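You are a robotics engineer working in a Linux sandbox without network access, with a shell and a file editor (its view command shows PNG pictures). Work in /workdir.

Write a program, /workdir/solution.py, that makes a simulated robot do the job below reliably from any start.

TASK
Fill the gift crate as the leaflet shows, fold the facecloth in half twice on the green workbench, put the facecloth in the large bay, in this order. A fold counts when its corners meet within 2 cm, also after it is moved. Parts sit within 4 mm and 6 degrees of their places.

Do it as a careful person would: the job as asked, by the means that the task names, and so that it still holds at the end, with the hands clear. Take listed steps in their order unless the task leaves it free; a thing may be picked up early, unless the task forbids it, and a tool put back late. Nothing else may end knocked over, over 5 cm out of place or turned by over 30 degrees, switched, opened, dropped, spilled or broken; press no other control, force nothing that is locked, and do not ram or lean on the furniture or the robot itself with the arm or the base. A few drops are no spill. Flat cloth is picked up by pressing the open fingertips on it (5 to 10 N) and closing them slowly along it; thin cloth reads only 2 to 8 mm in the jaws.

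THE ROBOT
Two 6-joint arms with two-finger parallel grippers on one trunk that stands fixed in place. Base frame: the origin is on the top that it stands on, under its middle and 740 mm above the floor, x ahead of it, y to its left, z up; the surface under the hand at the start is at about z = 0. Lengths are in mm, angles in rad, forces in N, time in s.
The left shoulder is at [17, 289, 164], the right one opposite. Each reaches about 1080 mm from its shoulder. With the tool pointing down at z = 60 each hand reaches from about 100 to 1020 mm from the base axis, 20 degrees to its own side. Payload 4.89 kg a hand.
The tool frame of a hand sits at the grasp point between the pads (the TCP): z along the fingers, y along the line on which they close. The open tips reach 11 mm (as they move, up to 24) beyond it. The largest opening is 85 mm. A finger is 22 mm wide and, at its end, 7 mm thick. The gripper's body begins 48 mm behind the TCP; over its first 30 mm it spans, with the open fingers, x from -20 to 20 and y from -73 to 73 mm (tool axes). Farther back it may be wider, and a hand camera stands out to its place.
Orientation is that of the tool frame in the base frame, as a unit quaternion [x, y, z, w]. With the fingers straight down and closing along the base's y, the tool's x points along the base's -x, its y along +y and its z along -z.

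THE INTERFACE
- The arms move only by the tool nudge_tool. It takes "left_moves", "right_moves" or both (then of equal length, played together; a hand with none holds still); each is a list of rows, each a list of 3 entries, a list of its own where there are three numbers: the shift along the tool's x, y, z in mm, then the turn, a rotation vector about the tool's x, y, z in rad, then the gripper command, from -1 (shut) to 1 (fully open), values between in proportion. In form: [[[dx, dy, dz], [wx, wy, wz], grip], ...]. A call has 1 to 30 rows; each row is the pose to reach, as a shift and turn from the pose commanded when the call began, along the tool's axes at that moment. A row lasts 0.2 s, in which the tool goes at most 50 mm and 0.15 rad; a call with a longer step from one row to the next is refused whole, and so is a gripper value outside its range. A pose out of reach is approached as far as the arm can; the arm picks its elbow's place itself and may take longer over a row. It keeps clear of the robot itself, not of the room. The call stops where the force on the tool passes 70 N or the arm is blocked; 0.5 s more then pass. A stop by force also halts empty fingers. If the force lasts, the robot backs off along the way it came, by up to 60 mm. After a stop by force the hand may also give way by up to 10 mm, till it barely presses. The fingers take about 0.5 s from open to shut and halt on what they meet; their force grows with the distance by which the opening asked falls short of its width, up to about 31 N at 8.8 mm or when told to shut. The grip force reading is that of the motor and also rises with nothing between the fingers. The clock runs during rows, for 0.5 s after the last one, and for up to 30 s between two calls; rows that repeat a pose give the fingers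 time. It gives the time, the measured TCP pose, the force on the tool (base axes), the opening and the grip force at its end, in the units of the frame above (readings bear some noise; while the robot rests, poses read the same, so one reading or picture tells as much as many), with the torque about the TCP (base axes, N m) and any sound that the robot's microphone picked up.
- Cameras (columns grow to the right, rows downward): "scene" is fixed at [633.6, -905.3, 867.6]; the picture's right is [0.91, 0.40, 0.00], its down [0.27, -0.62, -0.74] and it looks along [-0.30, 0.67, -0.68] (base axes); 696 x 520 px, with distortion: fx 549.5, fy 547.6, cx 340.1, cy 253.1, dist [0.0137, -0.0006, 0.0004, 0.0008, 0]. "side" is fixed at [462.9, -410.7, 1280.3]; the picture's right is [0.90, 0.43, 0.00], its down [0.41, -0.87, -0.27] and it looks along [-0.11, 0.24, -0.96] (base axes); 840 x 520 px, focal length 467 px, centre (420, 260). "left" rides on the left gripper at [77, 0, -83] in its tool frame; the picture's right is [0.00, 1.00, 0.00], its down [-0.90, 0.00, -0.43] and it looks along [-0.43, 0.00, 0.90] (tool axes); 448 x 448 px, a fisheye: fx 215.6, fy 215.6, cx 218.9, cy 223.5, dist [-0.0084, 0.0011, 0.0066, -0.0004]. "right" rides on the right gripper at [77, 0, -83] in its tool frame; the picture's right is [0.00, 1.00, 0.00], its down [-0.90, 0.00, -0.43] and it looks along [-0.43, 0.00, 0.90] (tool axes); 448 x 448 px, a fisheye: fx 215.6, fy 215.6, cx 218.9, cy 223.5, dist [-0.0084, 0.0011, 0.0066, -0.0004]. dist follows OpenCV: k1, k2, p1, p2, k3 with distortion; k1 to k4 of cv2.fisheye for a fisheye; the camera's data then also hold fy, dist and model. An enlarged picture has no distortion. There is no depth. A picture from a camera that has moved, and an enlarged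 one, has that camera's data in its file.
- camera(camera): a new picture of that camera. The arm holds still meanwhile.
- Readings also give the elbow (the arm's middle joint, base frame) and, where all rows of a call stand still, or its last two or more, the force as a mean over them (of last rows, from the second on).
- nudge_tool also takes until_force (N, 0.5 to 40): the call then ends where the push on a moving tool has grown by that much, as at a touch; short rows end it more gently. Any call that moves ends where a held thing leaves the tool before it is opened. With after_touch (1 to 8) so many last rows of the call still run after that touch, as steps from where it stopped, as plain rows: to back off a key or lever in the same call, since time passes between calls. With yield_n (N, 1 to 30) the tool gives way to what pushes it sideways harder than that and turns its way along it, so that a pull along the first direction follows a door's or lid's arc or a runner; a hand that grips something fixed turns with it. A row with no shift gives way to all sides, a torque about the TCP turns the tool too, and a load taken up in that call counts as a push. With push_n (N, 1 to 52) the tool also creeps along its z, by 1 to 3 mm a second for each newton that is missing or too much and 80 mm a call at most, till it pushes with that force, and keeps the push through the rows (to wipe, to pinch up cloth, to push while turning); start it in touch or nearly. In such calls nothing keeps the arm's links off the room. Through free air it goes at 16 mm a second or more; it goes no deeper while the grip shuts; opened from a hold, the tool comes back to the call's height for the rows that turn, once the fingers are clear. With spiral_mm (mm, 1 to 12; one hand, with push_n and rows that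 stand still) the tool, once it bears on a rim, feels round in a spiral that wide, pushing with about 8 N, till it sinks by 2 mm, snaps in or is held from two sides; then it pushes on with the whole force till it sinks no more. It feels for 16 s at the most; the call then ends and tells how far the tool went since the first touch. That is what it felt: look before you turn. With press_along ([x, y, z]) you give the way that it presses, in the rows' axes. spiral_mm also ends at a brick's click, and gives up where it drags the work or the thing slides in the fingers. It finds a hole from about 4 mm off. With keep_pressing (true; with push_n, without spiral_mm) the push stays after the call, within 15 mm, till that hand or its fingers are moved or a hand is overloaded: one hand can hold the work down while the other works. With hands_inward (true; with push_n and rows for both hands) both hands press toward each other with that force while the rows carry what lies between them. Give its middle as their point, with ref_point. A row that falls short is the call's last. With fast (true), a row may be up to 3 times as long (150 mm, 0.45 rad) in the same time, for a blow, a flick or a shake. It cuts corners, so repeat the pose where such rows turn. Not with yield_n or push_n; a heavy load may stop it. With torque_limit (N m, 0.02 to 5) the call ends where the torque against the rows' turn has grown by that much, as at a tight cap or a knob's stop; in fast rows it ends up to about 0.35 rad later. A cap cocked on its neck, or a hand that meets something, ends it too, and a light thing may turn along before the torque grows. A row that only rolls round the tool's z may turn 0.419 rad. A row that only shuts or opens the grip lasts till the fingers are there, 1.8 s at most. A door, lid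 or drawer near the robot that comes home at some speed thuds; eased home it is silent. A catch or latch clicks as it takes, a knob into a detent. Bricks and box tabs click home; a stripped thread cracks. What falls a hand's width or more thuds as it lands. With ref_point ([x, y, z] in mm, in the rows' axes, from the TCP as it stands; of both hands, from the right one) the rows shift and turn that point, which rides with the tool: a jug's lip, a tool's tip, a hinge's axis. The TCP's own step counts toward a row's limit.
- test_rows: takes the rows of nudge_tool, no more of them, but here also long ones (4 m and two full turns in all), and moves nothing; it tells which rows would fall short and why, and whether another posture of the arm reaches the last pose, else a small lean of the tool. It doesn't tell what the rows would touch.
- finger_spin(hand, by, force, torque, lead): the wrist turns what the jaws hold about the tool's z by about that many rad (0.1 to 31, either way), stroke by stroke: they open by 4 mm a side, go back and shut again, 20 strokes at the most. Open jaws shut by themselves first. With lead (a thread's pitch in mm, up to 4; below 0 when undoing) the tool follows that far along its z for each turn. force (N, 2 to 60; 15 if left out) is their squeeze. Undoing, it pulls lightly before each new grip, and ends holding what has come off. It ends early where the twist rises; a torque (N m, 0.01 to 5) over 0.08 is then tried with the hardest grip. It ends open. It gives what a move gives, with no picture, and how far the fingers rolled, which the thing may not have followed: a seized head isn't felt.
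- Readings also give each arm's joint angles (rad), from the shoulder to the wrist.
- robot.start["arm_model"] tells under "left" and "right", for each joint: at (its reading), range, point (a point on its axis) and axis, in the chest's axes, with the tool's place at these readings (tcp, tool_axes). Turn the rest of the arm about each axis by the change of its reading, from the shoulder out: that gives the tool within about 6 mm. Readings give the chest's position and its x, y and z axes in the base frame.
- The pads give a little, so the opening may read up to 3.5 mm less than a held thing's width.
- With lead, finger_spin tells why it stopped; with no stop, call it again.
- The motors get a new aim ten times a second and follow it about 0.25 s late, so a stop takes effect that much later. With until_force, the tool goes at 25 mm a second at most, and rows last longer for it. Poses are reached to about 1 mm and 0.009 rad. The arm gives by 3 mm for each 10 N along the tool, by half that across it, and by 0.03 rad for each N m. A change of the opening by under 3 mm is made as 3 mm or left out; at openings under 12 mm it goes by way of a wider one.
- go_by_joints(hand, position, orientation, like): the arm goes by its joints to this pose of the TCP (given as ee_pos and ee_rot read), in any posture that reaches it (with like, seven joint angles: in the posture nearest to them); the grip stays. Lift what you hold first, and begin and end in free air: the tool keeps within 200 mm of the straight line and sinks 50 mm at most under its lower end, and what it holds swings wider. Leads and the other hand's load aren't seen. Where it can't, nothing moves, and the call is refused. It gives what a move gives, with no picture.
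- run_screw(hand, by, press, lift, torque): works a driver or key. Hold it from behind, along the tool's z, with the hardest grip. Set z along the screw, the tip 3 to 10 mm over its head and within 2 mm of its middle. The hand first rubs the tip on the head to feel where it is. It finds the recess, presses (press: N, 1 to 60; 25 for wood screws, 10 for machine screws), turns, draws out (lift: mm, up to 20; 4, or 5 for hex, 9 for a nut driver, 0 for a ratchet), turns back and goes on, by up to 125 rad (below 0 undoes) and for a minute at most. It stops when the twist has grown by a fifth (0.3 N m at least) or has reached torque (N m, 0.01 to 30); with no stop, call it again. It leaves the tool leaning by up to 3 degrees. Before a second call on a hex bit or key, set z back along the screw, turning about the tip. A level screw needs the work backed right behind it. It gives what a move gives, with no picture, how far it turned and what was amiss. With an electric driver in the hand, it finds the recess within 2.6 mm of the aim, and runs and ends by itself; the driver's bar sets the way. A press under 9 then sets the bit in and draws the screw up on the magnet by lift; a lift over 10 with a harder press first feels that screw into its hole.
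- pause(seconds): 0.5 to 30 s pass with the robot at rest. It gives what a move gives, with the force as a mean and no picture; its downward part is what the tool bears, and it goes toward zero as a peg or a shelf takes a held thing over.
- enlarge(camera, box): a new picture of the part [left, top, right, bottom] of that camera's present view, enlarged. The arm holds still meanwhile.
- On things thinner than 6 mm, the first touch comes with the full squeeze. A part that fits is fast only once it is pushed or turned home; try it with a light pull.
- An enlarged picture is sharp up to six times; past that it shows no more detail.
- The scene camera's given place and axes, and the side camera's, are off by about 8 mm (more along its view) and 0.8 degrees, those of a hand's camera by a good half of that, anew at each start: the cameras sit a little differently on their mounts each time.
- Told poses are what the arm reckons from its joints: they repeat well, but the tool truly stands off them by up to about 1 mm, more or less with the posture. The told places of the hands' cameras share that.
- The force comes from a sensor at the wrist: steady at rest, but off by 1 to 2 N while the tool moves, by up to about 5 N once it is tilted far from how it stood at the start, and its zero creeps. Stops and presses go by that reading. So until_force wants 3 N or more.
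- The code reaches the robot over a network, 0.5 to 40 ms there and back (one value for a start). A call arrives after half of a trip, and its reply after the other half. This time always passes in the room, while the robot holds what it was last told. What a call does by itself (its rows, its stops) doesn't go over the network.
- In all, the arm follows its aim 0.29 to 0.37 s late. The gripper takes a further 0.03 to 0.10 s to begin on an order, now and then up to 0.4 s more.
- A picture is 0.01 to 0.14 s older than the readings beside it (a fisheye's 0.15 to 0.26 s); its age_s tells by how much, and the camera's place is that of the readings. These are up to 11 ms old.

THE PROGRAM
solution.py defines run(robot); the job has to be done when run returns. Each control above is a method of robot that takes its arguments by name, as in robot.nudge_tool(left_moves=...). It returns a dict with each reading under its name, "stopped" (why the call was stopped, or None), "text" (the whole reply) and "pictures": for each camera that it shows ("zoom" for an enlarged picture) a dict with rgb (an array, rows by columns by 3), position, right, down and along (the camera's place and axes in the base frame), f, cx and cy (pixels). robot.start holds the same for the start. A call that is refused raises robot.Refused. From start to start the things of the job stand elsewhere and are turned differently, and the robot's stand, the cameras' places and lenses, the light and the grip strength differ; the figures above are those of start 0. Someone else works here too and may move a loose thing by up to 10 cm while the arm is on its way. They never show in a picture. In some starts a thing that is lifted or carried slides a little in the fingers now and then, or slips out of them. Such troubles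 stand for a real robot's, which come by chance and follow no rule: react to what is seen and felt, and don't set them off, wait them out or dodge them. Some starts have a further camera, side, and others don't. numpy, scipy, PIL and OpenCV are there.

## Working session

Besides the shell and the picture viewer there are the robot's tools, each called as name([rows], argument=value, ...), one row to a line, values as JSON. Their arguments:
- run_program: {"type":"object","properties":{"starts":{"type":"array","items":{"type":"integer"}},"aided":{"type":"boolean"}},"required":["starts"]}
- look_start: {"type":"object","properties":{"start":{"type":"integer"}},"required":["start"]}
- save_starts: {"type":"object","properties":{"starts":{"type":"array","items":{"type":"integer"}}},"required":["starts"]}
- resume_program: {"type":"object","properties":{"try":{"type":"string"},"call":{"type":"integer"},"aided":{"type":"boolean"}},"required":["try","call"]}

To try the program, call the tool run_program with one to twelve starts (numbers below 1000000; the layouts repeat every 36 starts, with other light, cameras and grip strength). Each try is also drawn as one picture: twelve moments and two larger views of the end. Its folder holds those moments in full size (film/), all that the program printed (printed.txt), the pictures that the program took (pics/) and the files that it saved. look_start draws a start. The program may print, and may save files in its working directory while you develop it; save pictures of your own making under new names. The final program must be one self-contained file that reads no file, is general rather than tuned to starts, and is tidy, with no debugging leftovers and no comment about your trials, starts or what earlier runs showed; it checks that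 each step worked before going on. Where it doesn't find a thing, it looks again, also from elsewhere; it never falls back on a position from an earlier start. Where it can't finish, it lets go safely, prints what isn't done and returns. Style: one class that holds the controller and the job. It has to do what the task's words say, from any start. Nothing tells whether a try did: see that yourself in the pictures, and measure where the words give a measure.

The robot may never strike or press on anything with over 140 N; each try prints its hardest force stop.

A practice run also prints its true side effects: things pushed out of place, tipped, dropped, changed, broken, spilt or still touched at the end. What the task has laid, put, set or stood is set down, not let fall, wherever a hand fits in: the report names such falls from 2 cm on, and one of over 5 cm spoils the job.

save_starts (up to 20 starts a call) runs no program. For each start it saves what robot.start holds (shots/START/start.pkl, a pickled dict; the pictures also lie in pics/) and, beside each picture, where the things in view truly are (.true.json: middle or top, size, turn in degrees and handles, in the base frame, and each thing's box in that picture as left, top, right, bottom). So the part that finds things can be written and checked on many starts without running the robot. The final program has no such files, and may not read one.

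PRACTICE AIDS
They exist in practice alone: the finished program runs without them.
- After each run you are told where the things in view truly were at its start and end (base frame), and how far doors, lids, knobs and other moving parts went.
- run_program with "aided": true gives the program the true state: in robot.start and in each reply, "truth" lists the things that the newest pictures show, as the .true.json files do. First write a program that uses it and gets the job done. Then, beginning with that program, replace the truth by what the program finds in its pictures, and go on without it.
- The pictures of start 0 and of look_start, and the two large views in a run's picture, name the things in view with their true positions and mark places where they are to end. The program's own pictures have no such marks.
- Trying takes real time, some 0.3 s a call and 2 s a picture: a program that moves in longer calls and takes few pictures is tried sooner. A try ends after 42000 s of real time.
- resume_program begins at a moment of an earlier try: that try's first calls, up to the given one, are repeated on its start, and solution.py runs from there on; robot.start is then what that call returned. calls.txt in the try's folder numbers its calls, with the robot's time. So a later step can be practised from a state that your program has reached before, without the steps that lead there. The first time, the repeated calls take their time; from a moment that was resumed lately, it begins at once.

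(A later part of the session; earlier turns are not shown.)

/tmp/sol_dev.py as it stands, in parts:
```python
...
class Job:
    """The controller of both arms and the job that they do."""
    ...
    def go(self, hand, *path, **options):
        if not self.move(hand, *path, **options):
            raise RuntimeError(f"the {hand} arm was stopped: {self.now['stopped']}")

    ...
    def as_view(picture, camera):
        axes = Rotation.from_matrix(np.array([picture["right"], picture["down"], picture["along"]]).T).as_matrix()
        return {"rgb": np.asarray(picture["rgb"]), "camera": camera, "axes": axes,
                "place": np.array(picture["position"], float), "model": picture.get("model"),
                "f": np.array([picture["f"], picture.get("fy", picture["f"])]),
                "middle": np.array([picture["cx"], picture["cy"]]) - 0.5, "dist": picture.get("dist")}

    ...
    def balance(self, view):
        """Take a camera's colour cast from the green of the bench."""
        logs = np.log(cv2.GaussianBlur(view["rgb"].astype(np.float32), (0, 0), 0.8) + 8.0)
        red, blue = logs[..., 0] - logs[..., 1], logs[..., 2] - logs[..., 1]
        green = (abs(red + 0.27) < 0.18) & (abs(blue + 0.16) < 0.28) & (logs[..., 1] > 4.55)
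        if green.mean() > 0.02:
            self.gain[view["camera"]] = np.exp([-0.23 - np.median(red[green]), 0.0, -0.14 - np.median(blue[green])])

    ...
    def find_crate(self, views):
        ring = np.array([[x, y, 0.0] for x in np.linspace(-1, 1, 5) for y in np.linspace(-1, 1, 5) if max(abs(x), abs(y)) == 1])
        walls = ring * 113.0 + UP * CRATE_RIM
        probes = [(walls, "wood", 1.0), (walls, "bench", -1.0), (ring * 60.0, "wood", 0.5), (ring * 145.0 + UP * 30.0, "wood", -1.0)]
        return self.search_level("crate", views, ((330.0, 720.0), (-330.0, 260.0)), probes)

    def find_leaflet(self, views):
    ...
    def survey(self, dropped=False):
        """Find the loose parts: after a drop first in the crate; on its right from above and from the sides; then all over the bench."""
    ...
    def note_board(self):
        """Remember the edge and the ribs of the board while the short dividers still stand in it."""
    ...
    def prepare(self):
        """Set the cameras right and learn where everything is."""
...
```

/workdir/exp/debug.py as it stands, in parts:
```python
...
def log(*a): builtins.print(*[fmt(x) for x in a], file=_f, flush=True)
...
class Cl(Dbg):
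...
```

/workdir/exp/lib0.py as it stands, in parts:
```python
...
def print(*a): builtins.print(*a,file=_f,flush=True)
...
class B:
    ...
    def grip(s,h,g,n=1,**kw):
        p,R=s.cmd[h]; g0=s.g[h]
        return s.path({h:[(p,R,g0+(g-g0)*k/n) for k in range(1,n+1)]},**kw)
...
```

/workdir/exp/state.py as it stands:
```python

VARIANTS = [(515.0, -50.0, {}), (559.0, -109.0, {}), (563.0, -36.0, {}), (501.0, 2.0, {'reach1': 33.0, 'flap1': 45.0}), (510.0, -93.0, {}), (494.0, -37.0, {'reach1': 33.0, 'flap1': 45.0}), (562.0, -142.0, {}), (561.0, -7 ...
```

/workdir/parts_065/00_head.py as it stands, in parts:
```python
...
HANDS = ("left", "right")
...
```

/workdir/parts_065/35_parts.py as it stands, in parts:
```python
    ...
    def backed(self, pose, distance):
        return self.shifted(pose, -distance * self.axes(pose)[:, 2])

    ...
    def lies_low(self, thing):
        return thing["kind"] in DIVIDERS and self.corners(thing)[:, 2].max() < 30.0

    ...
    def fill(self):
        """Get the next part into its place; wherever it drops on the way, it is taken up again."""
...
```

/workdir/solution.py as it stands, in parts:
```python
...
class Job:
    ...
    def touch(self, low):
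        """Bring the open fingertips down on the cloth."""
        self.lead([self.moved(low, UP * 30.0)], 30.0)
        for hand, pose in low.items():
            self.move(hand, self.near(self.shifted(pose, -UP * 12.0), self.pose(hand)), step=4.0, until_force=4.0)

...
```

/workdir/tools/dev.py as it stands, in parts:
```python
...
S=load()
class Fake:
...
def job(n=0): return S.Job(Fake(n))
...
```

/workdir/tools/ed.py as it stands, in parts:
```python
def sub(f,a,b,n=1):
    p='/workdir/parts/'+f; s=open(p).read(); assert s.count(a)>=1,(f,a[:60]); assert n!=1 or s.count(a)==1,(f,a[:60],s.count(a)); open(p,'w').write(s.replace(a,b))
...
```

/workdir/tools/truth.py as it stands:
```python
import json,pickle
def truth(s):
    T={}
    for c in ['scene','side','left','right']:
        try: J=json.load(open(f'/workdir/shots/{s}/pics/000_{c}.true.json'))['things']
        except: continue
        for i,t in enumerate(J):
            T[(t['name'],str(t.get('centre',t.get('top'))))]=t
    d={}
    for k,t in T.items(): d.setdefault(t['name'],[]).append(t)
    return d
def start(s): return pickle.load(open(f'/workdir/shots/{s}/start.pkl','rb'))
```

View /workdir/view/o.png

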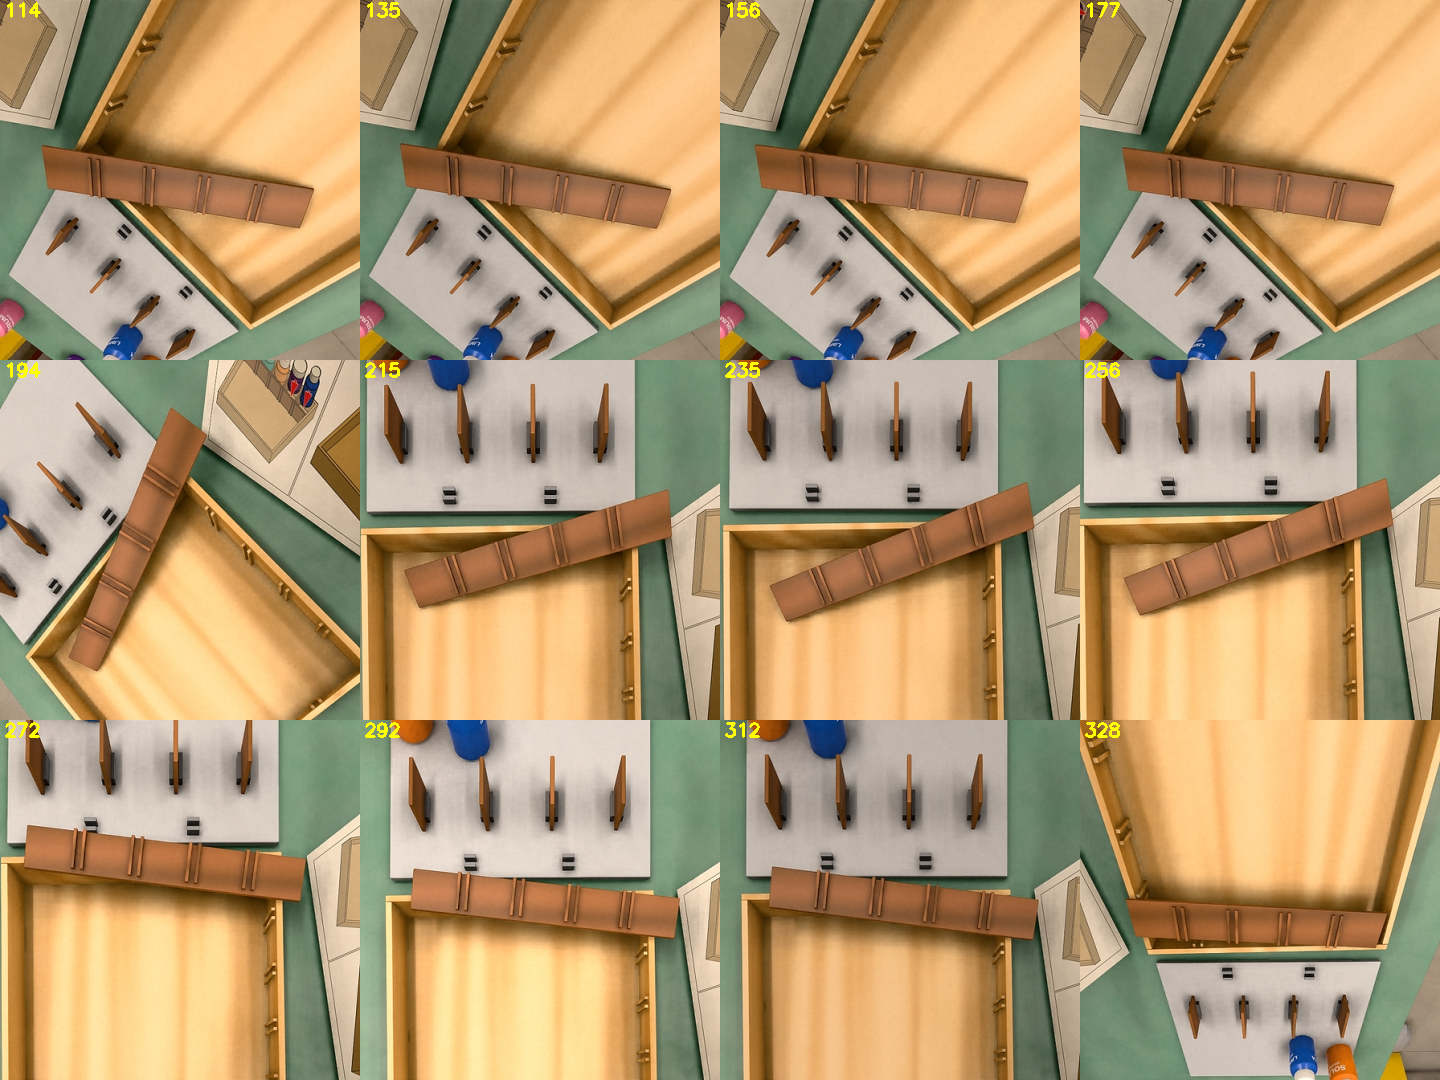

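```bash
cd /workdir; sed -n 1,103p parts/35_parts.py; sed -n 187,244p parts/35_parts.py; sed -n 518,568p parts/35_parts.py; sed -n 100,130p runs/066_start129/calls.txt | tr '\n' ';'
```

```text
    # ------------------------------------------------------------------ taking parts

    def grips(self, thing):
        """The ways to hold a part: place and axes of the tool in the part's frame, its width there, a merit."""
        kind, (x, y, z), ways = thing["kind"], np.eye(3), []
        if kind in DIVIDERS:
            length, thickness, height = DIVIDERS[kind]
            for sign in (1.0, -1.0):
                for along in (0.0, 50.0, -50.0, 92.0, -92.0) if kind == "long" else (0.0,):
                    ways.append((along * x + sign * (height - 22.0) * z, -sign * z, y, 2 * thickness, -abs(along) / 4))
                if kind == "long":
                    ways += [(along * x + sign * (thickness + 0.4) * y, -sign * y, x, 11.0, -15.0) for along in (75.0, -75.0)]
                else:
                    for depth, swing in ((14.0, 0.0), (17.0, 0.3), (17.0, -0.3), (15.0, 0.55), (15.0, -0.55)):
                        way = -sign * self.turn(swing * y) @ z
                        ways.append((sign * (height - depth / 2) * z + depth / 2 * way, way, y, 2 * thickness, -8.0))
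                    ways.append((sign * (length - 20.0) * x, -sign * x, y, 2 * thickness, -15.0))
            down, lowest = -thing["axes"][2], self.corners(thing)[:, 2].min()
            for across, beside, half, merit in ((x, z, length, -40.0 if abs(down @ z) > 0.95 else -15.0), (z, x, height, -32.0)) if kind == "short" else ():
                way = self.unit(down - across * (down @ across) + 1e-6 * y)
                for aside, off in itertools.product((0.0, 11.0, -11.0, 18.0, -18.0), (0.0, 8.0, -8.0) if abs(down @ beside) > 0.7 else (0.0,)):
                    depth = np.clip(self.placed(thing, aside * beside)[2] - lowest - 0.7, 0.0, 8.0)
                    ways.append((aside * beside + off * np.cross(across, way) + depth * way, way, across, 2 * half,
                                 merit - abs(aside) / 4 - abs(off) / 2))
        else:
            radius, _, neck, cap_radius, height = BOTTLES[kind]
            for angle in np.arange(0.0, np.pi, np.pi / 8):
                across, tips = self.heading(angle), (height / 2 - min(height - neck - 0.5, 17.0)) * z
                ways += [(tips, -self.turn(swing * across) @ z, across, 2 * cap_radius, -20.0 * abs(swing)) for swing in (0.0, 0.4, -0.4)]
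                ways += [((16.0 - height / 2) * z, self.turn(swing * across) @ z, across, 2 * radius, -15.0) for swing in (0.7, -0.7)]
            down = self.unit(-thing["axes"][2] * [1.0, 1.0, 0.0] + [1e-6, 0.0, 0.0])
            for foot, swing in itertools.product((0.25, 0.15, 0.4), (0.0, 0.3, -0.3)):
                way = self.turn(swing * z) @ down
                ways.append(((foot - 0.5) * height * z + 8.0 * way, way, np.cross(z, way), 2 * radius,
                             -15.0 - 20.0 * abs(foot - 0.25) - 10.0 * abs(swing)))
        return [{"place": tips - self.tip_reach(width) * way, "axes": np.c_[np.cross(sign * across, way), sign * across, way],
                 "width": width, "merit": merit} for tips, way, across, width, merit in ways for sign in (1.0, -1.0)]

    def grip_pose(self, hand, thing, grip):
        place = grip["place"] + grip.get("aside", 0.0) * grip["axes"][:, 1]
        return self.pose_of(hand, self.placed(thing, place), thing["axes"] @ grip["axes"])

    def backed(self, pose, distance):
        return self.shifted(pose, -distance * self.axes(pose)[:, 2])

    def alike(self, pose, other):
        """Whether the fingers stand at the same places in two poses."""
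        return np.abs(np.r_[pose[:3] - other[:3], 40.0 * (pose[3:5] - other[3:5]), 25.0 * self.wrap(pose[5] - other[5], 0.0, np.pi)]).max() < 8.0

    def lies_low(self, thing):
        return thing["kind"] in DIVIDERS and self.corners(thing)[:, 2].max() < 30.0

    def plan_pick(self, name, shift=0.0, without=None):
        """The best hand, grip and opening for a loose part, and how much room they leave; also were it shifted, or another part gone."""
        thing, best = dict(self.things[name], place=self.things[name]["place"] + shift), {"room": -1000.0, "merit": -np.inf}
        ignore = (name, without, "board") if thing["kind"] in DIVIDERS and abs(thing["axes"][2, 2]) > 0.95 else (name, without)
        openings = [(spare, 0.0) for spare in ((16.0, 10.0, 6.0) if self.lies_low(thing) else (24.0, 12.0))]
        if thing["kind"] in BOTTLES and abs(thing["axes"][2, 2]) < 0.5:
            # A lying bottle gives way to a finger that comes down close beside it.
            openings += [(10.0, aside) for aside in (4.0, -4.0, 8.0, -8.0)]
        for hand, grip in itertools.product(HANDS[::-1], self.grips(thing)):
            pose = self.grip_pose(hand, thing, grip)
            ease = (grip["merit"] - 10.0 * np.linalg.norm(pose[3:5]) - 1.5 * abs(self.twist(hand, pose))
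                    - np.linalg.norm(pose[:3] - self.base(hand)) / 50.0
                    - 8.0 * sum(self.alike(pose, other) for other in self.tried))
            if np.linalg.norm(pose[3:5]) > 0.75 or ease + 43.0 < best["merit"]:
                continue
            for spare, aside in openings:
                pose, gap = self.grip_pose(hand, thing, dict(grip, aside=aside)), grip["width"] + spare
                room = min(self.clearance(hand, self.backed(pose, back), gap, ignore, taking=True) for back in (0.0, 40.0, 85.0))
                room = min(room, 8.0 - 0.75 * abs(aside)) if aside else room
                merit = ease + 3.0 * min(room, 8.0) + 0.3 * min(room, 30.0) + 0.4 * spare
                if merit > best["merit"]:
                    best = dict(grip, aside=aside, hand=hand, pose=pose, gap=gap, room=room, merit=merit)
                if room > 8.0 or room < -100.0:
                    break
        return best

    def in_small_bays(self, name):
        crate = self.things["crate"]
        x, y, _ = ((self.corners(self.things[name]) - crate["place"]) @ crate["axes"]).T
        return x.min() < STEPS[0][1] + 8.0 and x.max() > 3.0 - CRATE_HALF[0] and y.min() < CRATE_HALF[1] - 3.0 and y.max() > 3.0 - CRATE_HALF[1]

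    def pick(self, kind):
        """Take a loose part of this kind, but first of all any that has dropped into the small bays. Gives the hand that holds it."""
        if kind in self.missing():
            self.survey(dropped=True)
        names = list(filter(self.in_small_bays, self.loose())) or self.loose(kind)
        if not names:
            raise RuntimeError(f"the {NAMES[kind]} was not found")
        name = max(names, key=lambda name: self.plan_pick(name)["merit"])
        self.make_room_to_pick([name])
        views = []
        for turn in range(6 if self.tried or self.plan_pick(name)["room"] < -2.0 else 0):
            views = self.inspect(name)
            if not (self.clear_round(name) or self.drag(name, anyhow=turn == 0) or self.dig_out(name)):
                break
            views = []
        if self.plan_pick(name)["room"] < -2.0:
            raise RuntimeError(f"there is no room to take the {NAMES[self.things[name]['kind']]}")
        return self.lift(name, views)

    def lift(self, name, views=()):
        """Look closely at a loose part, if these views have not just done so, take it and lift it. Gives the hand that holds it."""
        plan, thing = self.plan_pick(name), self.things[name]
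        hand, pose, kind = plan["hand"], plan["pose"], thing["kind"]
        self.tried.append(pose)
        eyes = [np.r_[thing["place"][:2], (310.0 if kind == "long" else 250.0) + rise] for rise in (0.0, 60.0)]

        def check(views, reach):
            seen = self.settled(thing, views, reach)
            if self.fit(seen, views[-1:], 4.0, SLACK_NEAR)["support"] < 0.45 and self.agreement(seen, views[-1:]) < 0.5:
                raise RuntimeError(f"the {NAMES[kind]} is no longer where it was seen")
            self.note(name, seen)
            return seen

        if not views:
            views = [self.mask(view, name) for view in self.look_from(hand, eyes, self.corners(thing), 35.0, pose[5] + np.array([0.0, 1.57, -1.57]))]
            thing = check(views, 12.0) if views else thing
        self.travel(hand, self.backed(self.grip_pose(hand, thing, plan), 85.0), gap=plan["gap"])
        thing = check([*views, self.mask(self.look(hand, self.corners(thing), 30.0), name)], 8.0)
        self.take(hand, thing, plan, self.grip_pose(hand, thing, plan))
        self.note(name, None)
        self.go(hand, self.shifted(self.pose(hand), UP * 25.0), step=8.0)
        self.go(hand, self.shifted(self.pose(hand), UP * 85.0), step=25.0)
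        self.check_hold(hand)
        return hand

    def take(self, hand, thing, grip, pose):
        """Close in on a thing and shut the fingers on it."""
        self.go(hand, self.backed(pose, 40.0 if self.lies_low(thing) else 34.0), step=25.0)
        if self.lies_low(thing):
            self.move(hand, self.backed(pose, -8.0), step=2.5, until_force=4.0)
            self.back_off(hand, 0.5)
            missed = self.pose(hand)[2] > pose[2] + 9.0
        else:
            missed = not self.move(hand, pose, step=5.0, until_force=5.0) and np.linalg.norm(self.pose(hand)[:3] - pose[:3]) > 5.0
        if missed:
            raise RuntimeError(f"the fingers met something on their way to the {NAMES[thing['kind']]}")
        self.set_gap(hand, max(grip["width"] - 4.0, 0.0), rows=3)
        self.set_gap(hand, 0.0)
        if not grip["width"] - 4.5 < self.opening(hand) < grip["width"] + 3.0 or self.opening(hand) < 1.0:
            self.set_gap(hand, grip["gap"])
            raise RuntimeError(f"the fingers did not get the {NAMES[thing['kind']]}")
        place, axes = self.tool(hand)
        squared = self.turn(np.cross(axes.T @ thing["axes"] @ grip["axes"][:, 1], [0.0, 1.0, 0.0])) @ axes.T @ thing["axes"]
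        pinch = (self.placed(thing, grip["place"]) - place) @ axes * [1.0, 0.0, 1.0]
        self.held[hand] = dict(self.thing(thing["kind"], pinch - squared @ grip["place"], squared), width=self.opening(hand))

    def back_off(self, hand, distance):
        """From a touch, back along the tool till it presses no more, and that much farther."""
        pressing = max(-np.dot(self.now[hand + "_force"], self.tool(hand)[1][:, 2]), 0.0)
        self.move(hand, self.backed(self.pose(hand), distance + min(0.03 * pressing, 1.0)))

    def check_hold(self, hand):
        held = self.held[hand]
        if self.opening(hand) < max(held["width"] - 8.0, min(0.4 * held["width"], 1.2)):
            self.held[hand] = None
            raise RuntimeError(f"the {NAMES[held['kind']]} slipped out of the fingers")

    def next_step(self):
        return STEPS[len(self.seated)]

    def bring(self, afresh):
        """Get the next part into a hand that can hold it over its place; afresh, what is held is first set down. Gives that hand and its way round."""
        for hand in [hand for hand in HANDS if self.held[hand] and (afresh or self.held[hand]["kind"] != self.next_step()[0])]:
            self.set_down(hand, aside=True)
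        hand = next((hand for hand in HANDS if self.held[hand]), None) or self.pick(self.next_step()[0])
        step = self.next_step()
        if self.held[hand]["kind"] != step[0]:
            raise RuntimeError(f"the {NAMES[self.held[hand]['kind']]} was in the way")
        if self.plan_seating(hand, step) is None:
            hand = self.hand_over(hand)
        way = self.plan_seating(hand, step)
        if way is None:
            raise RuntimeError(f"the {NAMES[step[0]]} cannot be held over its place")
        return hand, way

    def fill(self):
        """Get the next part into its place; wherever it drops on the way, it is taken up again."""
        self.tried = []
        for attempt in range(14):
            try:
                hand, way = self.bring(afresh=attempt % 3 == 2)
                step = self.next_step()
                self.seat(hand, step, way)
                if not self.in_place(hand, step):
                    raise RuntimeError(f"the {NAMES[step[0]]} is not seen in its place")
                self.seated.append(step)
                self.obstacles.pop("felt", None)
                self.note("crate", self.things["crate"])
                return
            except RuntimeError as trouble:
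                self.recover(trouble)
        raise RuntimeError(f"the {NAMES[self.next_step()[0]]} is not in its place")

    def recover(self, trouble):
        """After a step that went wrong: see what the hands still hold, and lift them clear."""
        print("Trying again:", trouble)
        for hand in HANDS:
            try:
                if self.held[hand]:
                    self.check_hold(hand)
            except RuntimeError:
                pass
            pose = self.pose(hand)
            if pose[2] < 170.0:
                self.move(hand, self.backed(pose, 40.0), self.at(self.backed(pose, 40.0), 200.0, pose[5], pose[3:5]), step=20.0)

    # ------------------------------------------------------------------ the leaflet

100 184.3 s nudge_tool;101 186.5 s nudge_tool;102 187.6 s nudge_tool;103 188.6 s nudge_tool;104 191.1 s nudge_tool;105 193.4 s nudge_tool;106 194.4 s pause;107 194.4 s enlarge;108 196.3 s nudge_tool;109 197.3 s pause;110 197.3 s enlarge;111 199.1 s nudge_tool;112 200.1 s pause;113 200.1 s enlarge;114 200.1 s enlarge;115 204.7 s nudge_tool;116 205.7 s pause;117 205.7 s enlarge;118 207.4 s nudge_tool;119 209.5 s nudge_tool;120 211.6 s nudge_tool;121 212.6 s nudge_tool;122 213.9 s nudge_tool;123 215.9 s nudge_tool;124 218.4 s nudge_tool;125 219.4 s pause;126 219.4 s enlarge;127 221.4 s nudge_tool;128 222.4 s pause;129 222.4 s enlarge;130 224.2 s nudge_tool;
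```

```bash
cd /workdir; cat tools/build.sh; ls -t exp | head -20; cat exp/h1.py; sed -n 66,100p runs/066_start129/calls.txt | tr '\n' ';'; sed -n 36,60p parts/00_head.py
```

```text
#!/bin/bash
# build.sh [experiment [state]]  -> solution.py
cd /workdir
if [ -n "$1" ]; then cat $(ls parts/*.py | grep -v 99_run) exp/debug.py ${2:+exp/state.py} exp/$1.py > solution.py; else cat parts/*.py | grep -v 'self.report(' > solution.py; fi
python3 -m py_compile solution.py && wc -l solution.py; date
h1.py
g1.py
d10.py
debug.py
d9.py
f3.py
f2.py
f1.py
40_cloth_052.txt
state.py
c20.py
c19.py
40_cloth_047.txt
c18.py
40_cloth_044.txt
c17.py
c11.py
c16.py
40_cloth_040.txt
40_cloth_039.txt

def run(robot):
    s = Cl(robot)
    try: s.run()
    except Exception: log(traceback.format_exc())
    log('END', s.calls, s.now['time_s'])
66 136.2 s nudge_tool;67 137.2 s pause;68 137.2 s enlarge;69 138.6 s nudge_tool;70 140.6 s nudge_tool;71 142.5 s nudge_tool;72 143.3 s nudge_tool;73 144.8 s nudge_tool;74 146.3 s nudge_tool;75 148.3 s nudge_tool;76 149.6 s nudge_tool;77 153.5 s nudge_tool;78 154.5 s pause;79 154.5 s enlarge;80 156.4 s nudge_tool;81 157.4 s pause;82 157.4 s enlarge;83 159.3 s nudge_tool;84 160.4 s pause;85 160.4 s enlarge;86 167.0 s nudge_tool;87 168.1 s pause;88 168.1 s enlarge;89 171.1 s nudge_tool;90 172.1 s pause;91 172.1 s enlarge;92 173.9 s nudge_tool;93 174.9 s pause;94 174.9 s enlarge;95 174.9 s enlarge;96 179.6 s nudge_tool;97 180.6 s pause;98 180.6 s enlarge;99 182.3 s nudge_tool;100 184.3 s nudge_tool;           "purple": (272.0, 20.0, 0.23), "pink": (342.0, 20.0, 0.18), "white": (0.0, 180.0, 0.0)}

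BOARD_TOP, RIB_TOP = 8.0, 16.0
# The board and its ribs that hold the dividers upright, from the middle of the row of short ones: middle and half size.
BOARD = (0.0, -41.0, 135.0, 110.0)
RIBS = [(x, 0.0, 7.0, 14.0) for x in (-99.0, -33.0, 33.0, 99.0)] + [(x, 57.0, 6.0, 7.0) for x in (-49.0, 49.0)]
CRATE_HALF = (126.0, 129.0, 20.0)
# Its walls and its floor: middle and half size.
CRATE_BOXES = [((123.0, 0.0, 20.0), (3.0, 129.0, 20.0)), ((-123.0, 0.0, 20.0), (3.0, 129.0, 20.0)), ((0.0, 126.0, 20.0), (126.0, 3.0, 20.0)),
               ((0.0, -126.0, 20.0), (126.0, 3.0, 20.0)), ((0.0, 0.0, -3.0), (126.0, 129.0, 7.0))]
CRATE_FLOOR, SLOT_TOP, CRATE_RIM = 5.0, 36.5, 40.0
# The middle of the large bay along the crate's x, and its half size.
LARGE_BAY = (27.0, 93.0, 123.0)
DIVIDERS = {"long": (122.5, 2.0, 18.0), "short": (22.5, 2.0, 18.0)}
# Radius, heights of shoulder and neck, radius of the cap, whole height.
BOTTLES = {"pink": (19.2, 52.0, 62.0, 10.1, 84.0), "teal": (20.0, 71.0, 79.0, 12.0, 96.0),
           "orange": (19.8, 59.5, 67.0, 16.7, 86.0), "purple": (20.5, 39.0, 41.5, 20.3, 56.0),
           "blue": (19.5, 52.0, 61.0, 13.8, 78.0)}
# The leaflet's steps: each part with its place in the crate, x towards the large bay, and its turn.
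STEPS = ([("long", -72.0, 0.0, np.pi / 2)] + [("short", -97.0, y, 0.0) for y in (-75.0, -25.0, 25.0, 75.0)]
         + [(kind, -97.0, 50.0 * bay - 100.0, 0.0) for bay, kind in enumerate(("pink", "teal", "orange", "purple", "blue"))])
LEAFLET_HALF = 210.0
LEAFLET_FACE = ((96.0, 2.0), (-45.0, 265.0))
CLOTH_SIDE = 300.0
# A pinch: the opening it starts with, and how far it lies from the side and from the held edge of the cloth.
```

```bash
cd /workdir; cat exp/debug.py | head -110; grep -n "arm_model\|self.start\b" parts/*.py | cut -c1-160; cat exp/g1.py; cat tools/lg.sh
```

```text
import pickle, builtins, traceback, time, functools
_f = open('log.txt', 'w') if __name__ != 'solution' else None
def fmt(x):
    if isinstance(x, (np.ndarray, float, np.floating)): return np.round(x, 2).tolist()
    if isinstance(x, dict) and 'place' in x and 'kind' in x:
        return '%s@%s z%s yaw%.1f sup%.2f' % (x['kind'], np.round(x['place'], 1).tolist(), np.round(x['axes'][:, 2], 3).tolist(), np.degrees(np.arctan2(x['axes'][1, 0], x['axes'][0, 0])), x['support'])
    if isinstance(x, (list, tuple)) and len(x) < 8: return [fmt(y) for y in x]
    if isinstance(x, (str, int, bool, type(None), np.bool_)): return x
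    return '..'
def log(*a): builtins.print(*[fmt(x) for x in a], file=_f, flush=True)
def print(*a): log('PRINT', *[str(x) for x in a], *([traceback.format_exc()] if a[0].startswith(('Stopped', 'While')) else []))
class Dbg(Job):
    def __init__(s, robot):
        s.n = 0; s.calls = 0; s.truth = robot.start.get('truth'); s.tag = ''; s.depth = 0; s.stack = []
        super().__init__(robot)
        pickle.dump(robot.start, open('start.pkl', 'wb'))
    @classmethod
    def resume(cls, robot):
        import base64, zlib
        _, STATE, par = min(STATES, key=lambda v: abs(v[0] - robot.start['time_s'])); globals().update(par); log('PARAM', str(par))
        s = cls.__new__(cls); s.__dict__.update(pickle.loads(zlib.decompress(base64.b64decode(STATE))))
        s.robot = robot; s.n = 0; s.truth = robot.start.get('truth'); s.tag = ''; s.depth = 0; s.stack = []
        s.now.update(robot.start)
        return s
    def call(s, name, **a):
        r = super().call(name, **a); s.calls += 1
        if r.get('truth'): s.truth = r['truth']
        if r['stopped']: log('  ' * s.depth, 'STOP', s.calls, r['stopped'][r['stopped'].find(':') + 1:][:50], *[x for h in HANDS if h + '_moves' in a for x in (s.pose(h), r[h + '_force'])])
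        for l in r['text'].split('\n'):
            if 'reach' in l and name == 'nudge_tool': log('SHORT', s.calls, l[:260], s.pose('left'), s.pose('right'))
            if 'sound' in l or 'hear' in l or 'thud' in l: log('SOUND', s.calls, l)
        return r
    def th(s, name):
        T = (s.truth['things'] if isinstance(s.truth, dict) else s.truth) or []
        return [t for t in T if name in t['name']]
    def look(s, hand, points=None, margin=0.0):
        v = super().look(hand, points, margin); s.n += 1
        v['id'] = s.n
        pickle.dump(dict(v, truth=s.truth, mount=dict(s.mount), gain=dict(s.gain), call=s.calls, tag=s.tag or '/'.join(s.stack), things=dict(s.things), held={h: s.held[h] and dict(s.held[h]) for h in HANDS}, seated=list(s.seated), now={k: x for k, x in s.now.items() if k not in ('pictures', 'truth')}), open('v%03d.pkl' % s.n, 'wb'))
        return v
    def note(s, name, thing):
        if thing and not (s.stack and s.stack[-1] in ('make_room', 'slide_leaflet')):
            T = sorted(s.th(thing['kind']), key=lambda t: np.linalg.norm(np.array(t['centre']) - thing['place']))[:1]
            log('  ' * s.depth, 'note v%d' % s.n, name, thing, *['TRUE %s yaw %s tilt %s' % (t['centre'], t.get('yaw'), t.get('tilt')) for t in T])
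        super().note(name, thing)
    def note_carried(s, hand, thing):
        T = sorted(s.th(thing['kind']), key=lambda t: np.linalg.norm(np.array(t['centre']) - thing['place']))[:1]
        log('  ' * s.depth, 'carried v%d' % s.n, thing, 'moved', thing['place'] - s.carried(hand)['place'], 'gap', s.opening(hand), *['TRUE %s yaw %s tilt %s' % (t['centre'], t.get('yaw'), t.get('tilt')) for t in T])
        super().note_carried(hand, thing)
    def set_gap(s, hands, gap, rows=1, **o):
        r = super().set_gap(hands, gap, rows, **o)
        if gap > 0 and getattr(s, 'snaps', 0) and rows > 2: s.snap('open')
        if gap == 0: log('  ' * s.depth, 'shut', *[x for h in ([hands] if isinstance(hands, str) else hands) for x in (s.pose(h), s.opening(h), r[h + '_force'])])
        return r
    def show(s, h, *a): log(s.calls, s.now['time_s'], *a, h, s.pose(h), s.now[h + '_force'], s.opening(h), s.now[h + '_grip_force'])
    def save(s):
        pickle.dump({k: ({a: x for a, x in v.items() if a not in ('pictures', 'truth')} if k == 'now' else v) for k, v in s.__dict__.items() if k not in ('robot', 'start', 'n', 'calls', 'truth', 'tag', 'depth', 'stack')}, open('state%03d.pkl' % s.calls, 'wb'))
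def traced(name):
    f = getattr(Job, name)
    def g(s, *a, **k):
        log('  ' * s.depth + '>', name, 'call', s.calls, 't', s.now['time_s'], *a, *([s.pose(a[0]), s.now[a[0] + '_torque']] if name in ('lower', 'rub') else [])); s.depth += 1; s.stack.append(name)
        if s.depth == 1: s.save()
        try:
            r = f(s, *a, **k)
            if r is not None: log('  ' * s.depth + '=', r)
            return r
        finally: s.depth -= 1; s.stack.pop()
    setattr(Dbg, name, g)
for _n in 'overview calibrate measure_leaflet survey add_parts back_out inspect clear_round drag dig_out set_down make_room slide_leaflet fill pick lift take hand_over seat lower rub withdraw in_place find_crate_again'.split():
    if hasattr(Job, _n): traced(_n)

class Cl(Dbg):
    k = 0; snaps = False; until = 1e9; folds = 0; packets = 0
    def snap(s, tag):
        if s.snaps:
            for h in HANDS:
                p, A = s.tool(h)
                if p[2] > 130 or s.parked(h): continue
                v = Job.look(s, h, [p + 10 * A[:, 2], p + 70 * A[:, 2]], 45.0); s.k += 1; cv2.imwrite('hand%02d_%s%s.jpg' % (s.k, h[0], tag), v['rgb'][:, :, ::-1])
            s.cl('snap ' + tag)
    def own(s):
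        return next((t['own_corners'] for t in s.th('facecloth') if 'own_corners' in t), None)
    def cl(s, tag):
        for t in s.th('facecloth'): log('CLOTH', tag, 'v%d' % s.n, 'call', s.calls, 't', s.now['time_s'], str(np.array(t['own_corners']).astype(int).tolist()).replace(' ', ''), t['lies_open'], t['top_z'])
        for t in s.th('leaflet'):
            if np.linalg.norm(np.subtract(getattr(s, 'leaf', t['centre']), t['centre'])) > 2: log('LEAFLET MOVED', s.leaf, t['centre'])
            s.leaf = t['centre']
    def lead(s, stances, step=22.0):
        super().lead(stances, step); log('  lead', s.calls, *[x for h in stances[0] for x in (s.pose(h), s.now[h + '_force'], s.opening(h))])
        if s.gap['left'] < 30: s.snap('lead')
    def work_jaws(s, hands, *a, **k):
        super().work_jaws(hands, *a, **k); log('  jaws', s.calls, *[x for h in hands for x in (s.pose(h), s.now[h + '_force'], s.opening(h))])
    def see_cloth(s, *a, **k):
        if s.now['time_s'] > s.until: raise TimeoutError('time')
        o = super().see_cloth(*a, **k); s.cl('see'); Q, fill = s.rectangle(o); log('RECT', Q[:, :2].round(), np.linalg.norm(Q - np.roll(Q, -1, 0), axis=1), fill, s.share(o)); s.save(); return o
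    def report(s, kind, *a):
        import json
        log('REPORT', json.dumps(dict(kind=kind, v=s.n, call=s.calls, t=s.now['time_s'], own=s.own(), data=a, P={k: globals()[k] for k in s.shown}, yaw=s.bearing(s.things['crate']['axes'][:, 0])), default=lambda x: np.round(x, 1).tolist()))
    shown = ()
    def make_room_to_fold(s): super().make_room_to_fold(); log('LANE', s.lane, s.strips); s.leaf = None; del s.leaf
    def spread(s, pairs, peel): log('STAGE', 'peel' if peel else 'spread', s.calls); super().spread(pairs, peel)
    def tug(s, ways): log('STAGE', 'tug', s.calls); super().tug(ways)
    def first_fold(s, Q): log('STAGE fold1', s.calls); s.folds += 1; return super().first_fold(Q)
    def second_fold(s, Q): log('STAGE fold2', s.calls); s.packets += 1; return super().second_fold(Q)
    def put_away(s, Q): log('STAGE away', s.calls); super().put_away(Q)
    def in_reach(s, st):
        r = super().in_reach(st)
        if not r: log('PRINT out of reach')
parts/00_head.py:81:        self.start = robot.start
parts/10_motion.py:105:        limits = np.array(self.start["arm_model"][hand]["range"])
parts/20_camera.py:7:        view = self.as_view(self.start["pictures"][hand], hand)
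parts/20_camera.py:72:        return dict(self.as_view(self.start["pictures"][hand], hand), place=place + axes @ self.lens[hand][0],
parts/90_job.py:7:            self.balance(self.as_view(self.start["pictures"][hand], hand))

def setup(robot):
    P = {h: robot.camera(camera=h)['pictures'][h] for h in HANDS}; robot.start = dict(robot.pause(seconds=0.5), pictures=P, arm_model={'left': {'range': [[-2.96706, 2.96706], [-1.65806, 1.95477], [0.0, 0.0], [0.03491, 2.86234], [-1.15192, 4.76475], [-2.96706, 2.96706], [-3.05433, 3.05433]]}, 'right': {'range': [[-2.96706, 2.96706], [-1.65806, 1.95477], [0.0, 0.0], [0.03491, 2.86234], [-1.15192, 4.76475], [-2.96706, 2.96706], [-3.05433, 3.05433]]}})
    s = Cl(robot); s.travel('left', s.over('left', (540., 0.), 500., 0., .3)); s.balance(s.look('left'))
    c = s.th('crate')[0]; s.seated = list(STEPS); s.note('crate', s.thing('crate', [*c['centre'][:2], 0], s.turn(UP * np.radians(c['yaw'] - 90))))
    for c in s.th('leaflet'): s.note('leaflet', s.thing('leaflet', [*c['centre'][:2], 0], s.turn(UP * np.radians(c['yaw'] - 90))))
    return s
def shots(s, tag):
    p = np.mean(s.own(), axis=0)
    for k, e in enumerate(([0, 0, 200.], [-20, 130, 150.], [170, 60, 110.])):
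        for v in s.look_from('left', [p + e, p + e + 40 * UP], s.patch(p + [10, -10, 0], 40, 40), 0.): cv2.imwrite('%s%d.png' % (tag, k), v['rgb'][:, :, ::-1])
    s.cl(tag)
def run(robot):
    s = setup(robot); s.cl('first'); shots(s, 'a')
    for n, inset in enumerate((8., 22.)):
        O = np.array(s.own(), float); top = O[O[:, 2].argmax()]; p = s.at(top + [inset, -inset, 24 + 20], None, 1.57)
        p = s.unwound('left', s.at(top + [inset, -inset, 24 + 20], None, 0.))
        s.travel('left', s.shifted(p, 90 * UP), gap=0.); s.go('left', p, step=20.); s.move('left', s.shifted(p, -40 * UP), step=3., until_force=6.); s.show('left', 'pressed')
        s.look('left'); s.cl('pressing'); s.go('left', s.shifted(p, 90 * UP), step=15.); shots(s, 'bc'[n])
#!/bin/bash
# lg.sh RUN start range
sed -n "$3" /workdir/runs/$1_start$2/log.txt | grep -v "leaflet\|= \[\|clear_round\|= False\|= True\|dig_out\|= right\|= left\|> pick\|> inspect\|> drag\|crate crate\|> lift\|> survey\|> add_parts\|> rub\|> lower\|> in_place" | awk '/shut/{if(p)next;p=1;print;next}{p=0;print}' | sed -E 's/the force on the tool changed by as much as was a//; s/^ +//; s/ t [0-9.]+//; s/(take call [0-9]+ [a-z]+) .*\.\. /\1 /; s/note (v[0-9]+) [a-z]+ ([0-9]) /\1 \2/; s/PRINT Trying again: (the )?/!! /; s/\.0\b//g' | cut -c1-${4:-150}
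```

```bash
cd /workdir/tools; python3 - <<'EOF'
from ed import *
sub('00_head.py','''DIVIDERS = {"long": (122.5, 2.0, 18.0), "short": (22.5, 2.0, 18.0)}
''','''DIVIDERS = {"long": (122.5, 2.0, 18.0), "short": (22.5, 2.0, 18.0)}
# The width over a pair of the low strips that form a slot on the long divider.
SLOT_WIDTH = 11.0
''')
sub('35_parts.py','-sign * y, x, 11.0, -15.0)','-sign * y, x, SLOT_WIDTH, -15.0)')
sub('35_parts.py','''        """Close in on a thing and shut the fingers on it."""
        self.go(hand, self.backed(pose, 40.0 if self.lies_low(thing) else 34.0), step=25.0)
        if self.lies_low(thing):
''','''        """Close in on a thing, by touch where there is little to get hold of, and shut the fingers on it."""
        by_touch = self.lies_low(thing) or grip["width"] == SLOT_WIDTH
        self.go(hand, self.backed(pose, 40.0 if by_touch else 34.0), step=25.0)
        if by_touch:
''')
sub('35_parts.py','for attempt in range(14):','for attempt in range(18):')
EOF
cat > ../exp/g2.py <<'EOF'

def run(robot):
    P = {h: robot.camera(camera=h)['pictures'][h] for h in HANDS}; R = [[-2.96706, 2.96706], [-1.65806, 1.95477], [0.0, 0.0], [0.03491, 2.86234], [-1.15192, 4.76475], [-2.96706, 2.96706], [-3.05433, 3.05433]]
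    robot.start = dict(robot.pause(seconds=0.5), pictures=P, arm_model={h: {'range': R} for h in HANDS})
    s = Cl(robot)
    try:
        s.prepare(); s.tried = [np.zeros(6)]; s.survey(dropped=True); s.note_board()
        s.fill()
    except Exception: log(traceback.format_exc())
    log('END', s.calls, s.now['time_s'])
EOF
./build.sh g2
```

```text
2837 solution.py
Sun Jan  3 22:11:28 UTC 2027
```

resume_program(try="066_start129", call=77, aided=true)

```text
start 129: the program ran to its end; ended at 372 s after 146 calls; force stops 0; side effects: none; picture: runs/067_start129/film.png
truly, at the start (base frame, mm): pine gift crate middle [496.0, -58.0, 20.0], turned 91.0 degrees; long divider middle [500.0, -233.0, 26.0], turned 180.0 degrees; short divider middle [599.0, -290.0, 26.0], turned 90.0 degrees; short divider middle [533.0, -290.0, 26.0], turned 90.0 degrees; short divider middle [467.0, -290.0, 26.0], turned 90.0 degrees; short divider middle [401.0, -290.0, 26.0], turned 90.0 degrees; pink serum bottle middle [395.0, -511.0, 42.0], turned -135.0 degrees; teal toner flask middle [310.0, -489.0, 48.0], turned -170.0 degrees; orange sun lotion bottle middle [610.0, -379.0, 51.0], turned -31.0 degrees; purple night cream jar middle [534.0, -520.0, 28.0], turned -1.0 degrees; blue cleanser bottle middle [550.0, -360.0, 47.0], turned -180.0 degrees; facecloth middle [412.0, 285.0, 25.0], its own corners [[384.0, 222.0, 6.0], [466.0, 284.0, 3.0], [430.0, 443.0, 3.0], [362.0, 217.0, 3.0]], 29% lying open; green workbench top [300.0, 30.0, 0.0], turned 90.0 degrees; large bay top [523.0, -57.0, 5.0], turned 91.0 degrees; board of gift parts middle [500.0, -330.0, 8.0], turned 90.0 degrees
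truly, at the end (base frame, mm):
```

```bash
cd /workdir/tools; ./lg.sh 067 129 1,200p | head -70
```

```text
> calibrate call 4 left
> make_room call 24 [['right', [399.11, 43.7, 60, 0, 0, 0]], ['right', [516.11, -56.3, 190, 0, 0, 0]], ['right', [596.11, -306.3, 30, 0, 0, 0]], ['rig
> calibrate call 25 right
v16 0long@[460.6, -139.4, 32.8] z[0.586, -0.809, 0.042] yaw35.4 sup0.89 TRUE [460, -140, 32] yaw -144 tilt 92
v16 0short@[466.6, -288.9, 26] z[0, 0, 1] yaw89.9 sup0.93 TRUE [467, -290, 26] yaw 90 tilt 0
v16 1short@[401, -288.2, 28.3] z[0.004, 0.014, 1] yaw89.9 sup0.95 TRUE [401, -290, 26] yaw 90 tilt 0
v16 2short@[532.6, -289.5, 26] z[0, 0, 1] yaw89.8 sup0.85 TRUE [533, -290, 26] yaw 90 tilt 0
v16 3short@[598.5, -290, 26] z[0, -0, 1] yaw90.2 sup0.81 TRUE [599, -290, 26] yaw 90 tilt 0
v16 0orange@[614.3, -390.6, 43] z[0, 0, 1] yaw-1.7 sup0.92 TRUE [610, -379, 51] yaw -31 tilt 0
v16 0blue@[551.1, -366.5, 43] z[-0, -0, 1] yaw0.5 sup0.84 TRUE [550, -360, 47] yaw 180 tilt 0
v19 0pink@[395.3, -509.8, 42] z[-0, 0, 1] yaw-0.5 sup0.88 TRUE [395, -511, 42] yaw -135 tilt 0
v19 0teal@[309.7, -487.5, 48] z[-0, 0, 1] yaw2.7 sup0.92 TRUE [310, -489, 48] yaw -170 tilt 0
v19 0purple@[533.8, -519.2, 28] z[0, 0, 1] yaw98.5 sup0.92 TRUE [534, -520, 28] yaw -1 tilt 0
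> fill call 61
v20 0long@[459.5, -140, 30.5] z[0.586, -0.809, 0.044] yaw35.5 sup0.96 TRUE [460, -140, 32] yaw -144 tilt 92
v21 0long@[460.4, -139.5, 31.8] z[0.586, -0.809, 0.037] yaw35.5 sup0.93 TRUE [460, -140, 32] yaw -144 tilt 92
> take call 67 right [523.9, -93, 42.87, -0.15, 0.14, -0.95]
STOP 69   [524.2, -93.1, 41.2, -0.15, 0.15, -0.95] [0.2, 0.1, 1.5]
shut [524, -93.1, 42.6, -0.14, 0.15, -0.95] 10.8 [-0.2, 0, 2.9]
> hand_over call 74 right
carried v23 long@[536.7, -109.4, 184.6] z[0.001, 0.746, 0.666] yaw-179.9 sup0.78 moved [0.32, 1.8, -0.39] gap 10.8 TRUE [537, -112, 185] yaw 0 tilt 13
> take call 80 left [536.69, -94.5, 197.88, -0.84, 0, 0]
shut [536.9, -94.9, 198.4, -0.84, -0, 0.01] 4.1 [-2, 0.3, 1.1]
> seat call 87 left ['long', -72, 0, 1.57] 0
carried v27 long@[424.6, -57.5, 82.7] z[0, -0.001, 1] yaw90.9 sup0.82 moved [0.51, 0.56, -2.18] gap 4.1 TRUE [424, -59, 83] yaw -89 tilt 180
carried v31 long@[424.3, -57.5, 62.2] z[0, 0.003, 1] yaw90.9 sup0.74 moved [-0.29, 0.22, 0.76] gap 4.1 TRUE [424, -58, 62] yaw -89 tilt 180
STOP 108   [423.4, -59.1, 57.7, 0, -0, -1.55] [0.2, -0.3, -0.3]
> withdraw call 108 left ['long', -72, 0, 1.57] 0
carried v35 long@[424, -58, 36.6] z[-0.003, 0.037, 0.999] yaw91 sup0.64 moved [0.3, 0.05, 0.07] gap 4.1 TRUE [424, -59, 37] yaw -89 tilt 178
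carried v39 long@[423.6, -57.4, 68.2] z[0.003, 0.008, 1] yaw91 sup0.78 moved [-0.15, -0.32, 0.32] gap 4.1 TRUE [423, -58, 68] yaw -89 tilt 180
carried v43 long@[424.3, -56.4, 61.8] z[0.004, -0.009, 1] yaw91 sup0.75 moved [0.04, 0.03, -0.33] gap 4.1 TRUE [424, -58, 62] yaw -89 tilt 180
STOP 136   [424.2, -59.2, 44, 0.04, 0, -1.57] [0.6, -0.3, 0.1]
END 143 371.5
```

```bash
cd /workdir/tools; ./build.sh; cat > t_cr2.py <<'EOF'
# old and new crate finder on the first overview of every run
from dev import *
import re, json
src=''.join(open(f).read() for f in sorted(glob.glob('/workdir/parts_065/*.py'))); O=types.ModuleType('o'); exec(src,O.__dict__)
def load(f, cam='left'):
    d = json.load(open(f[:-3]+'json')); d['rgb'] = cv2.imread(f)[..., ::-1].copy(); v = S.Job.as_view(d, cam); A = v['axes'] @ j.lens[cam][1].T; v['tool'] = (v['place'] - A @ j.lens[cam][0], A); v['gap'] = 85.; return v
worst = 0
for run in sorted(glob.glob('/workdir/runs/06[046]_start*')):
    fs = sorted(glob.glob(run + '/pics/*left.png'), key=lambda f: int(re.findall(r'/(\d+)_', f)[-1]))
    if len(fs) < 2: print('none', run); continue
    j = job(0); o = O.Job(Fake(0))
    for f in fs[:2]: j.balance(load(f)); o.balance(load(f))
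    a, b = o.find_crate([load(fs[1])]), j.find_crate([load(fs[1])])
    j.things['crate'] = dict(a, place=a['place'] + [55., 30, 0]); c = j.find_crate([load(fs[1])])
    l = o.find_leaflet([load(fs[1])]); j.things['leaflet'] = dict(l, place=l['place'] + [30., 60, 0]); m = j.find_leaflet([load(fs[1])])
    print(run[-3:], '%.1f %.1f %.2f | %.1f %.2f' % (np.linalg.norm(a['place'] - b['place']), np.linalg.norm(a['place'] - c['place']), b['support'], np.linalg.norm(l['place'] - m['place']), m['support']), end=';  ', flush=True)
EOF
timeout 560 python3 t_cr2.py
```

```text
2716 solution.py
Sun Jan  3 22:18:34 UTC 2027
100 0.0 0.0 0.98 | 0.0 0.79;  101 0.0 0.0 0.86 | 0.0 0.76;  102 0.0 0.0 0.78 | 0.0 0.43;  103 0.0 0.0 0.97 | 0.0 0.77;  104 0.0 0.0 0.97 | 0.0 0.55;  105 0.0 0.0 0.75 | 0.0 0.75;  106 0.0 0.0 0.96 | 0.0 0.82;  107 0.0 0.0 0.97 | 0.0 0.75;  108 0.0 0.0 0.96 | 0.0 0.60;  109 0.0 0.0 0.97 | 0.0 0.64;  110 0.0 0.0 0.98 | 0.0 0.63;  111 0.0 0.0 0.92 | 0.0 0.64;  112 0.0 0.0 0.97 | 0.0 0.64;  113 0.0 0.0 0.97 | 0.0 0.75;  114 0.0 0.0 0.84 | 0.0 0.59;  115 0.0 0.0 0.97 | 0.0 0.76;  116 0.0 0.0 0.98 | 0.0 0.61;  117 0.0 0.0 0.97 | 0.0 0.76;  118 0.0 0.0 0.96 | 0.0 0.58;  119 0.0 0.0 0.85 | 0.0 0.73;  120 0.0 0.0 0.98 | 0.0 0.69;  121 0.0 0.0 0.97 | 0.0 0.77;  122 0.0 0.0 0.97 | 0.0 0.76;  123 0.0 0.0 0.97 | 0.0 0.81;  124 0.0 0.0 0.85 | 0.0 0.69;  125 0.0 0.0 0.94 | 0.0 0.85;  126 0.0 0.0 0.97 | 0.0 0.76;  127 0.0 0.0 0.98 | 0.0 0.73;  128 0.0 0.0 0.94 | 0.0 0.81;  129 0.0 0.0 0.82 | 0.0 0.76;  130 0.0 0.0 0.96 | 0.0 0.58;  131 0.0 0.0 0.98 | 0.0 0.72;  132 0.0 0.0 0.97 | 0.0 0.83;  133 0.0 0.0 0.98 | 0.0 0.72;  134 0.0 0.0 0.74 | 0.0 0.69;  135 0.0 0.0 0.97 | 0.0 0.65;  
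```

```bash
cd /workdir; cp -r parts parts_067; grep -n -i "report\|debug\|truth\|open(\|pickle\|start [0-9]\|trial\|earlier\|TODO" solution.py | head; python3 - <<'EOF'
import ast,re
src=open('/workdir/solution.py').read(); t=ast.parse(src)
cls=[n for n in t.body if isinstance(n,ast.ClassDef)]; print([c.name for c in cls],[n.name for n in t.body if isinstance(n,ast.FunctionDef)])
for f in cls[0].body:
    if isinstance(f,ast.FunctionDef) and len(re.findall(r'\b%s\b'%f.name,src))<2: print('unused',f.name)
for n in t.body:
    if isinstance(n,ast.Assign):
        for x in ast.walk(n.targets[0]):
            if isinstance(x,ast.Name) and len(re.findall(r'\b%s\b'%x.id,src))<2: print('unused const',x.id)
print(max(len(l) for l in src.split('\n')))
EOF
sed -n 1,35p solution.py; tail -8 solution.py
```

```text
['Job'] ['run']
unused __init__
170
"""Fill the gift crate, fold the facecloth in half twice and lay it in the large bay.

A pose is [x, y, z, lean_x, lean_y, yaw]: the tool points straight down, is turned by yaw
about the vertical and then leant by the level rotation vector (lean_x, lean_y).
Lengths are in mm, angles in rad, forces in N.
"""
import itertools

import cv2
import numpy as np
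from scipy import ndimage
from scipy.optimize import least_squares
from scipy.spatial import ConvexHull
from scipy.spatial.distance import cdist
from scipy.spatial.transform import Rotation

HANDS = ("left", "right")
UP = np.array([0.0, 0.0, 1.0])
TOOL_DOWN = np.diag([-1.0, 1.0, -1.0])
FULL_GAP = 85.0

MOUNT_SLACK = (5.0, 5.0, 8.0, 0.01, 0.01, 0.01)
SLACK_FREE = (30.0, 30.0, 10.0, 0.2, 0.2, 0.4)
SLACK_NEAR = (5.0, 5.0, 3.0, 0.05, 0.05, 0.1)
SLACK_FIXED = (0.3, 0.3, 0.3, 0.003, 0.003, 0.003)
SLACK_LEVEL = (30.0, 30.0, 0.01, 1e-4, 1e-4, 0.3)
SLACK_RESTING = (10.0, 10.0, 0.2, 0.002, 0.002, 0.2)
SLACK_COARSE = (30.0, 30.0, 5.0, 0.01, 0.01, 0.3)

NAMES = {"long": "long divider", "short": "short divider", "pink": "pink bottle", "teal": "teal flask",
         "orange": "orange bottle", "purple": "purple jar", "blue": "blue bottle"}

# Hue, its spread and the least saturation.
COLOURS = {"wood": (42.0, 12.5, 0.25), "brown": (20.0, 9.6, 0.28), "orange": (24.0, 9.0, 0.58),
           "bench": (132.0, 34.0, 0.08), "teal": (175.0, 13.0, 0.45), "blue": (218.0, 16.0, 0.4),
                self.insist(tidy)
            except Exception as trouble:
                print("While tidying up:", trouble)
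        print("Not done: " + "; ".join(left) if left else "The job is done.")


def run(robot):
    Job(robot).run()
```

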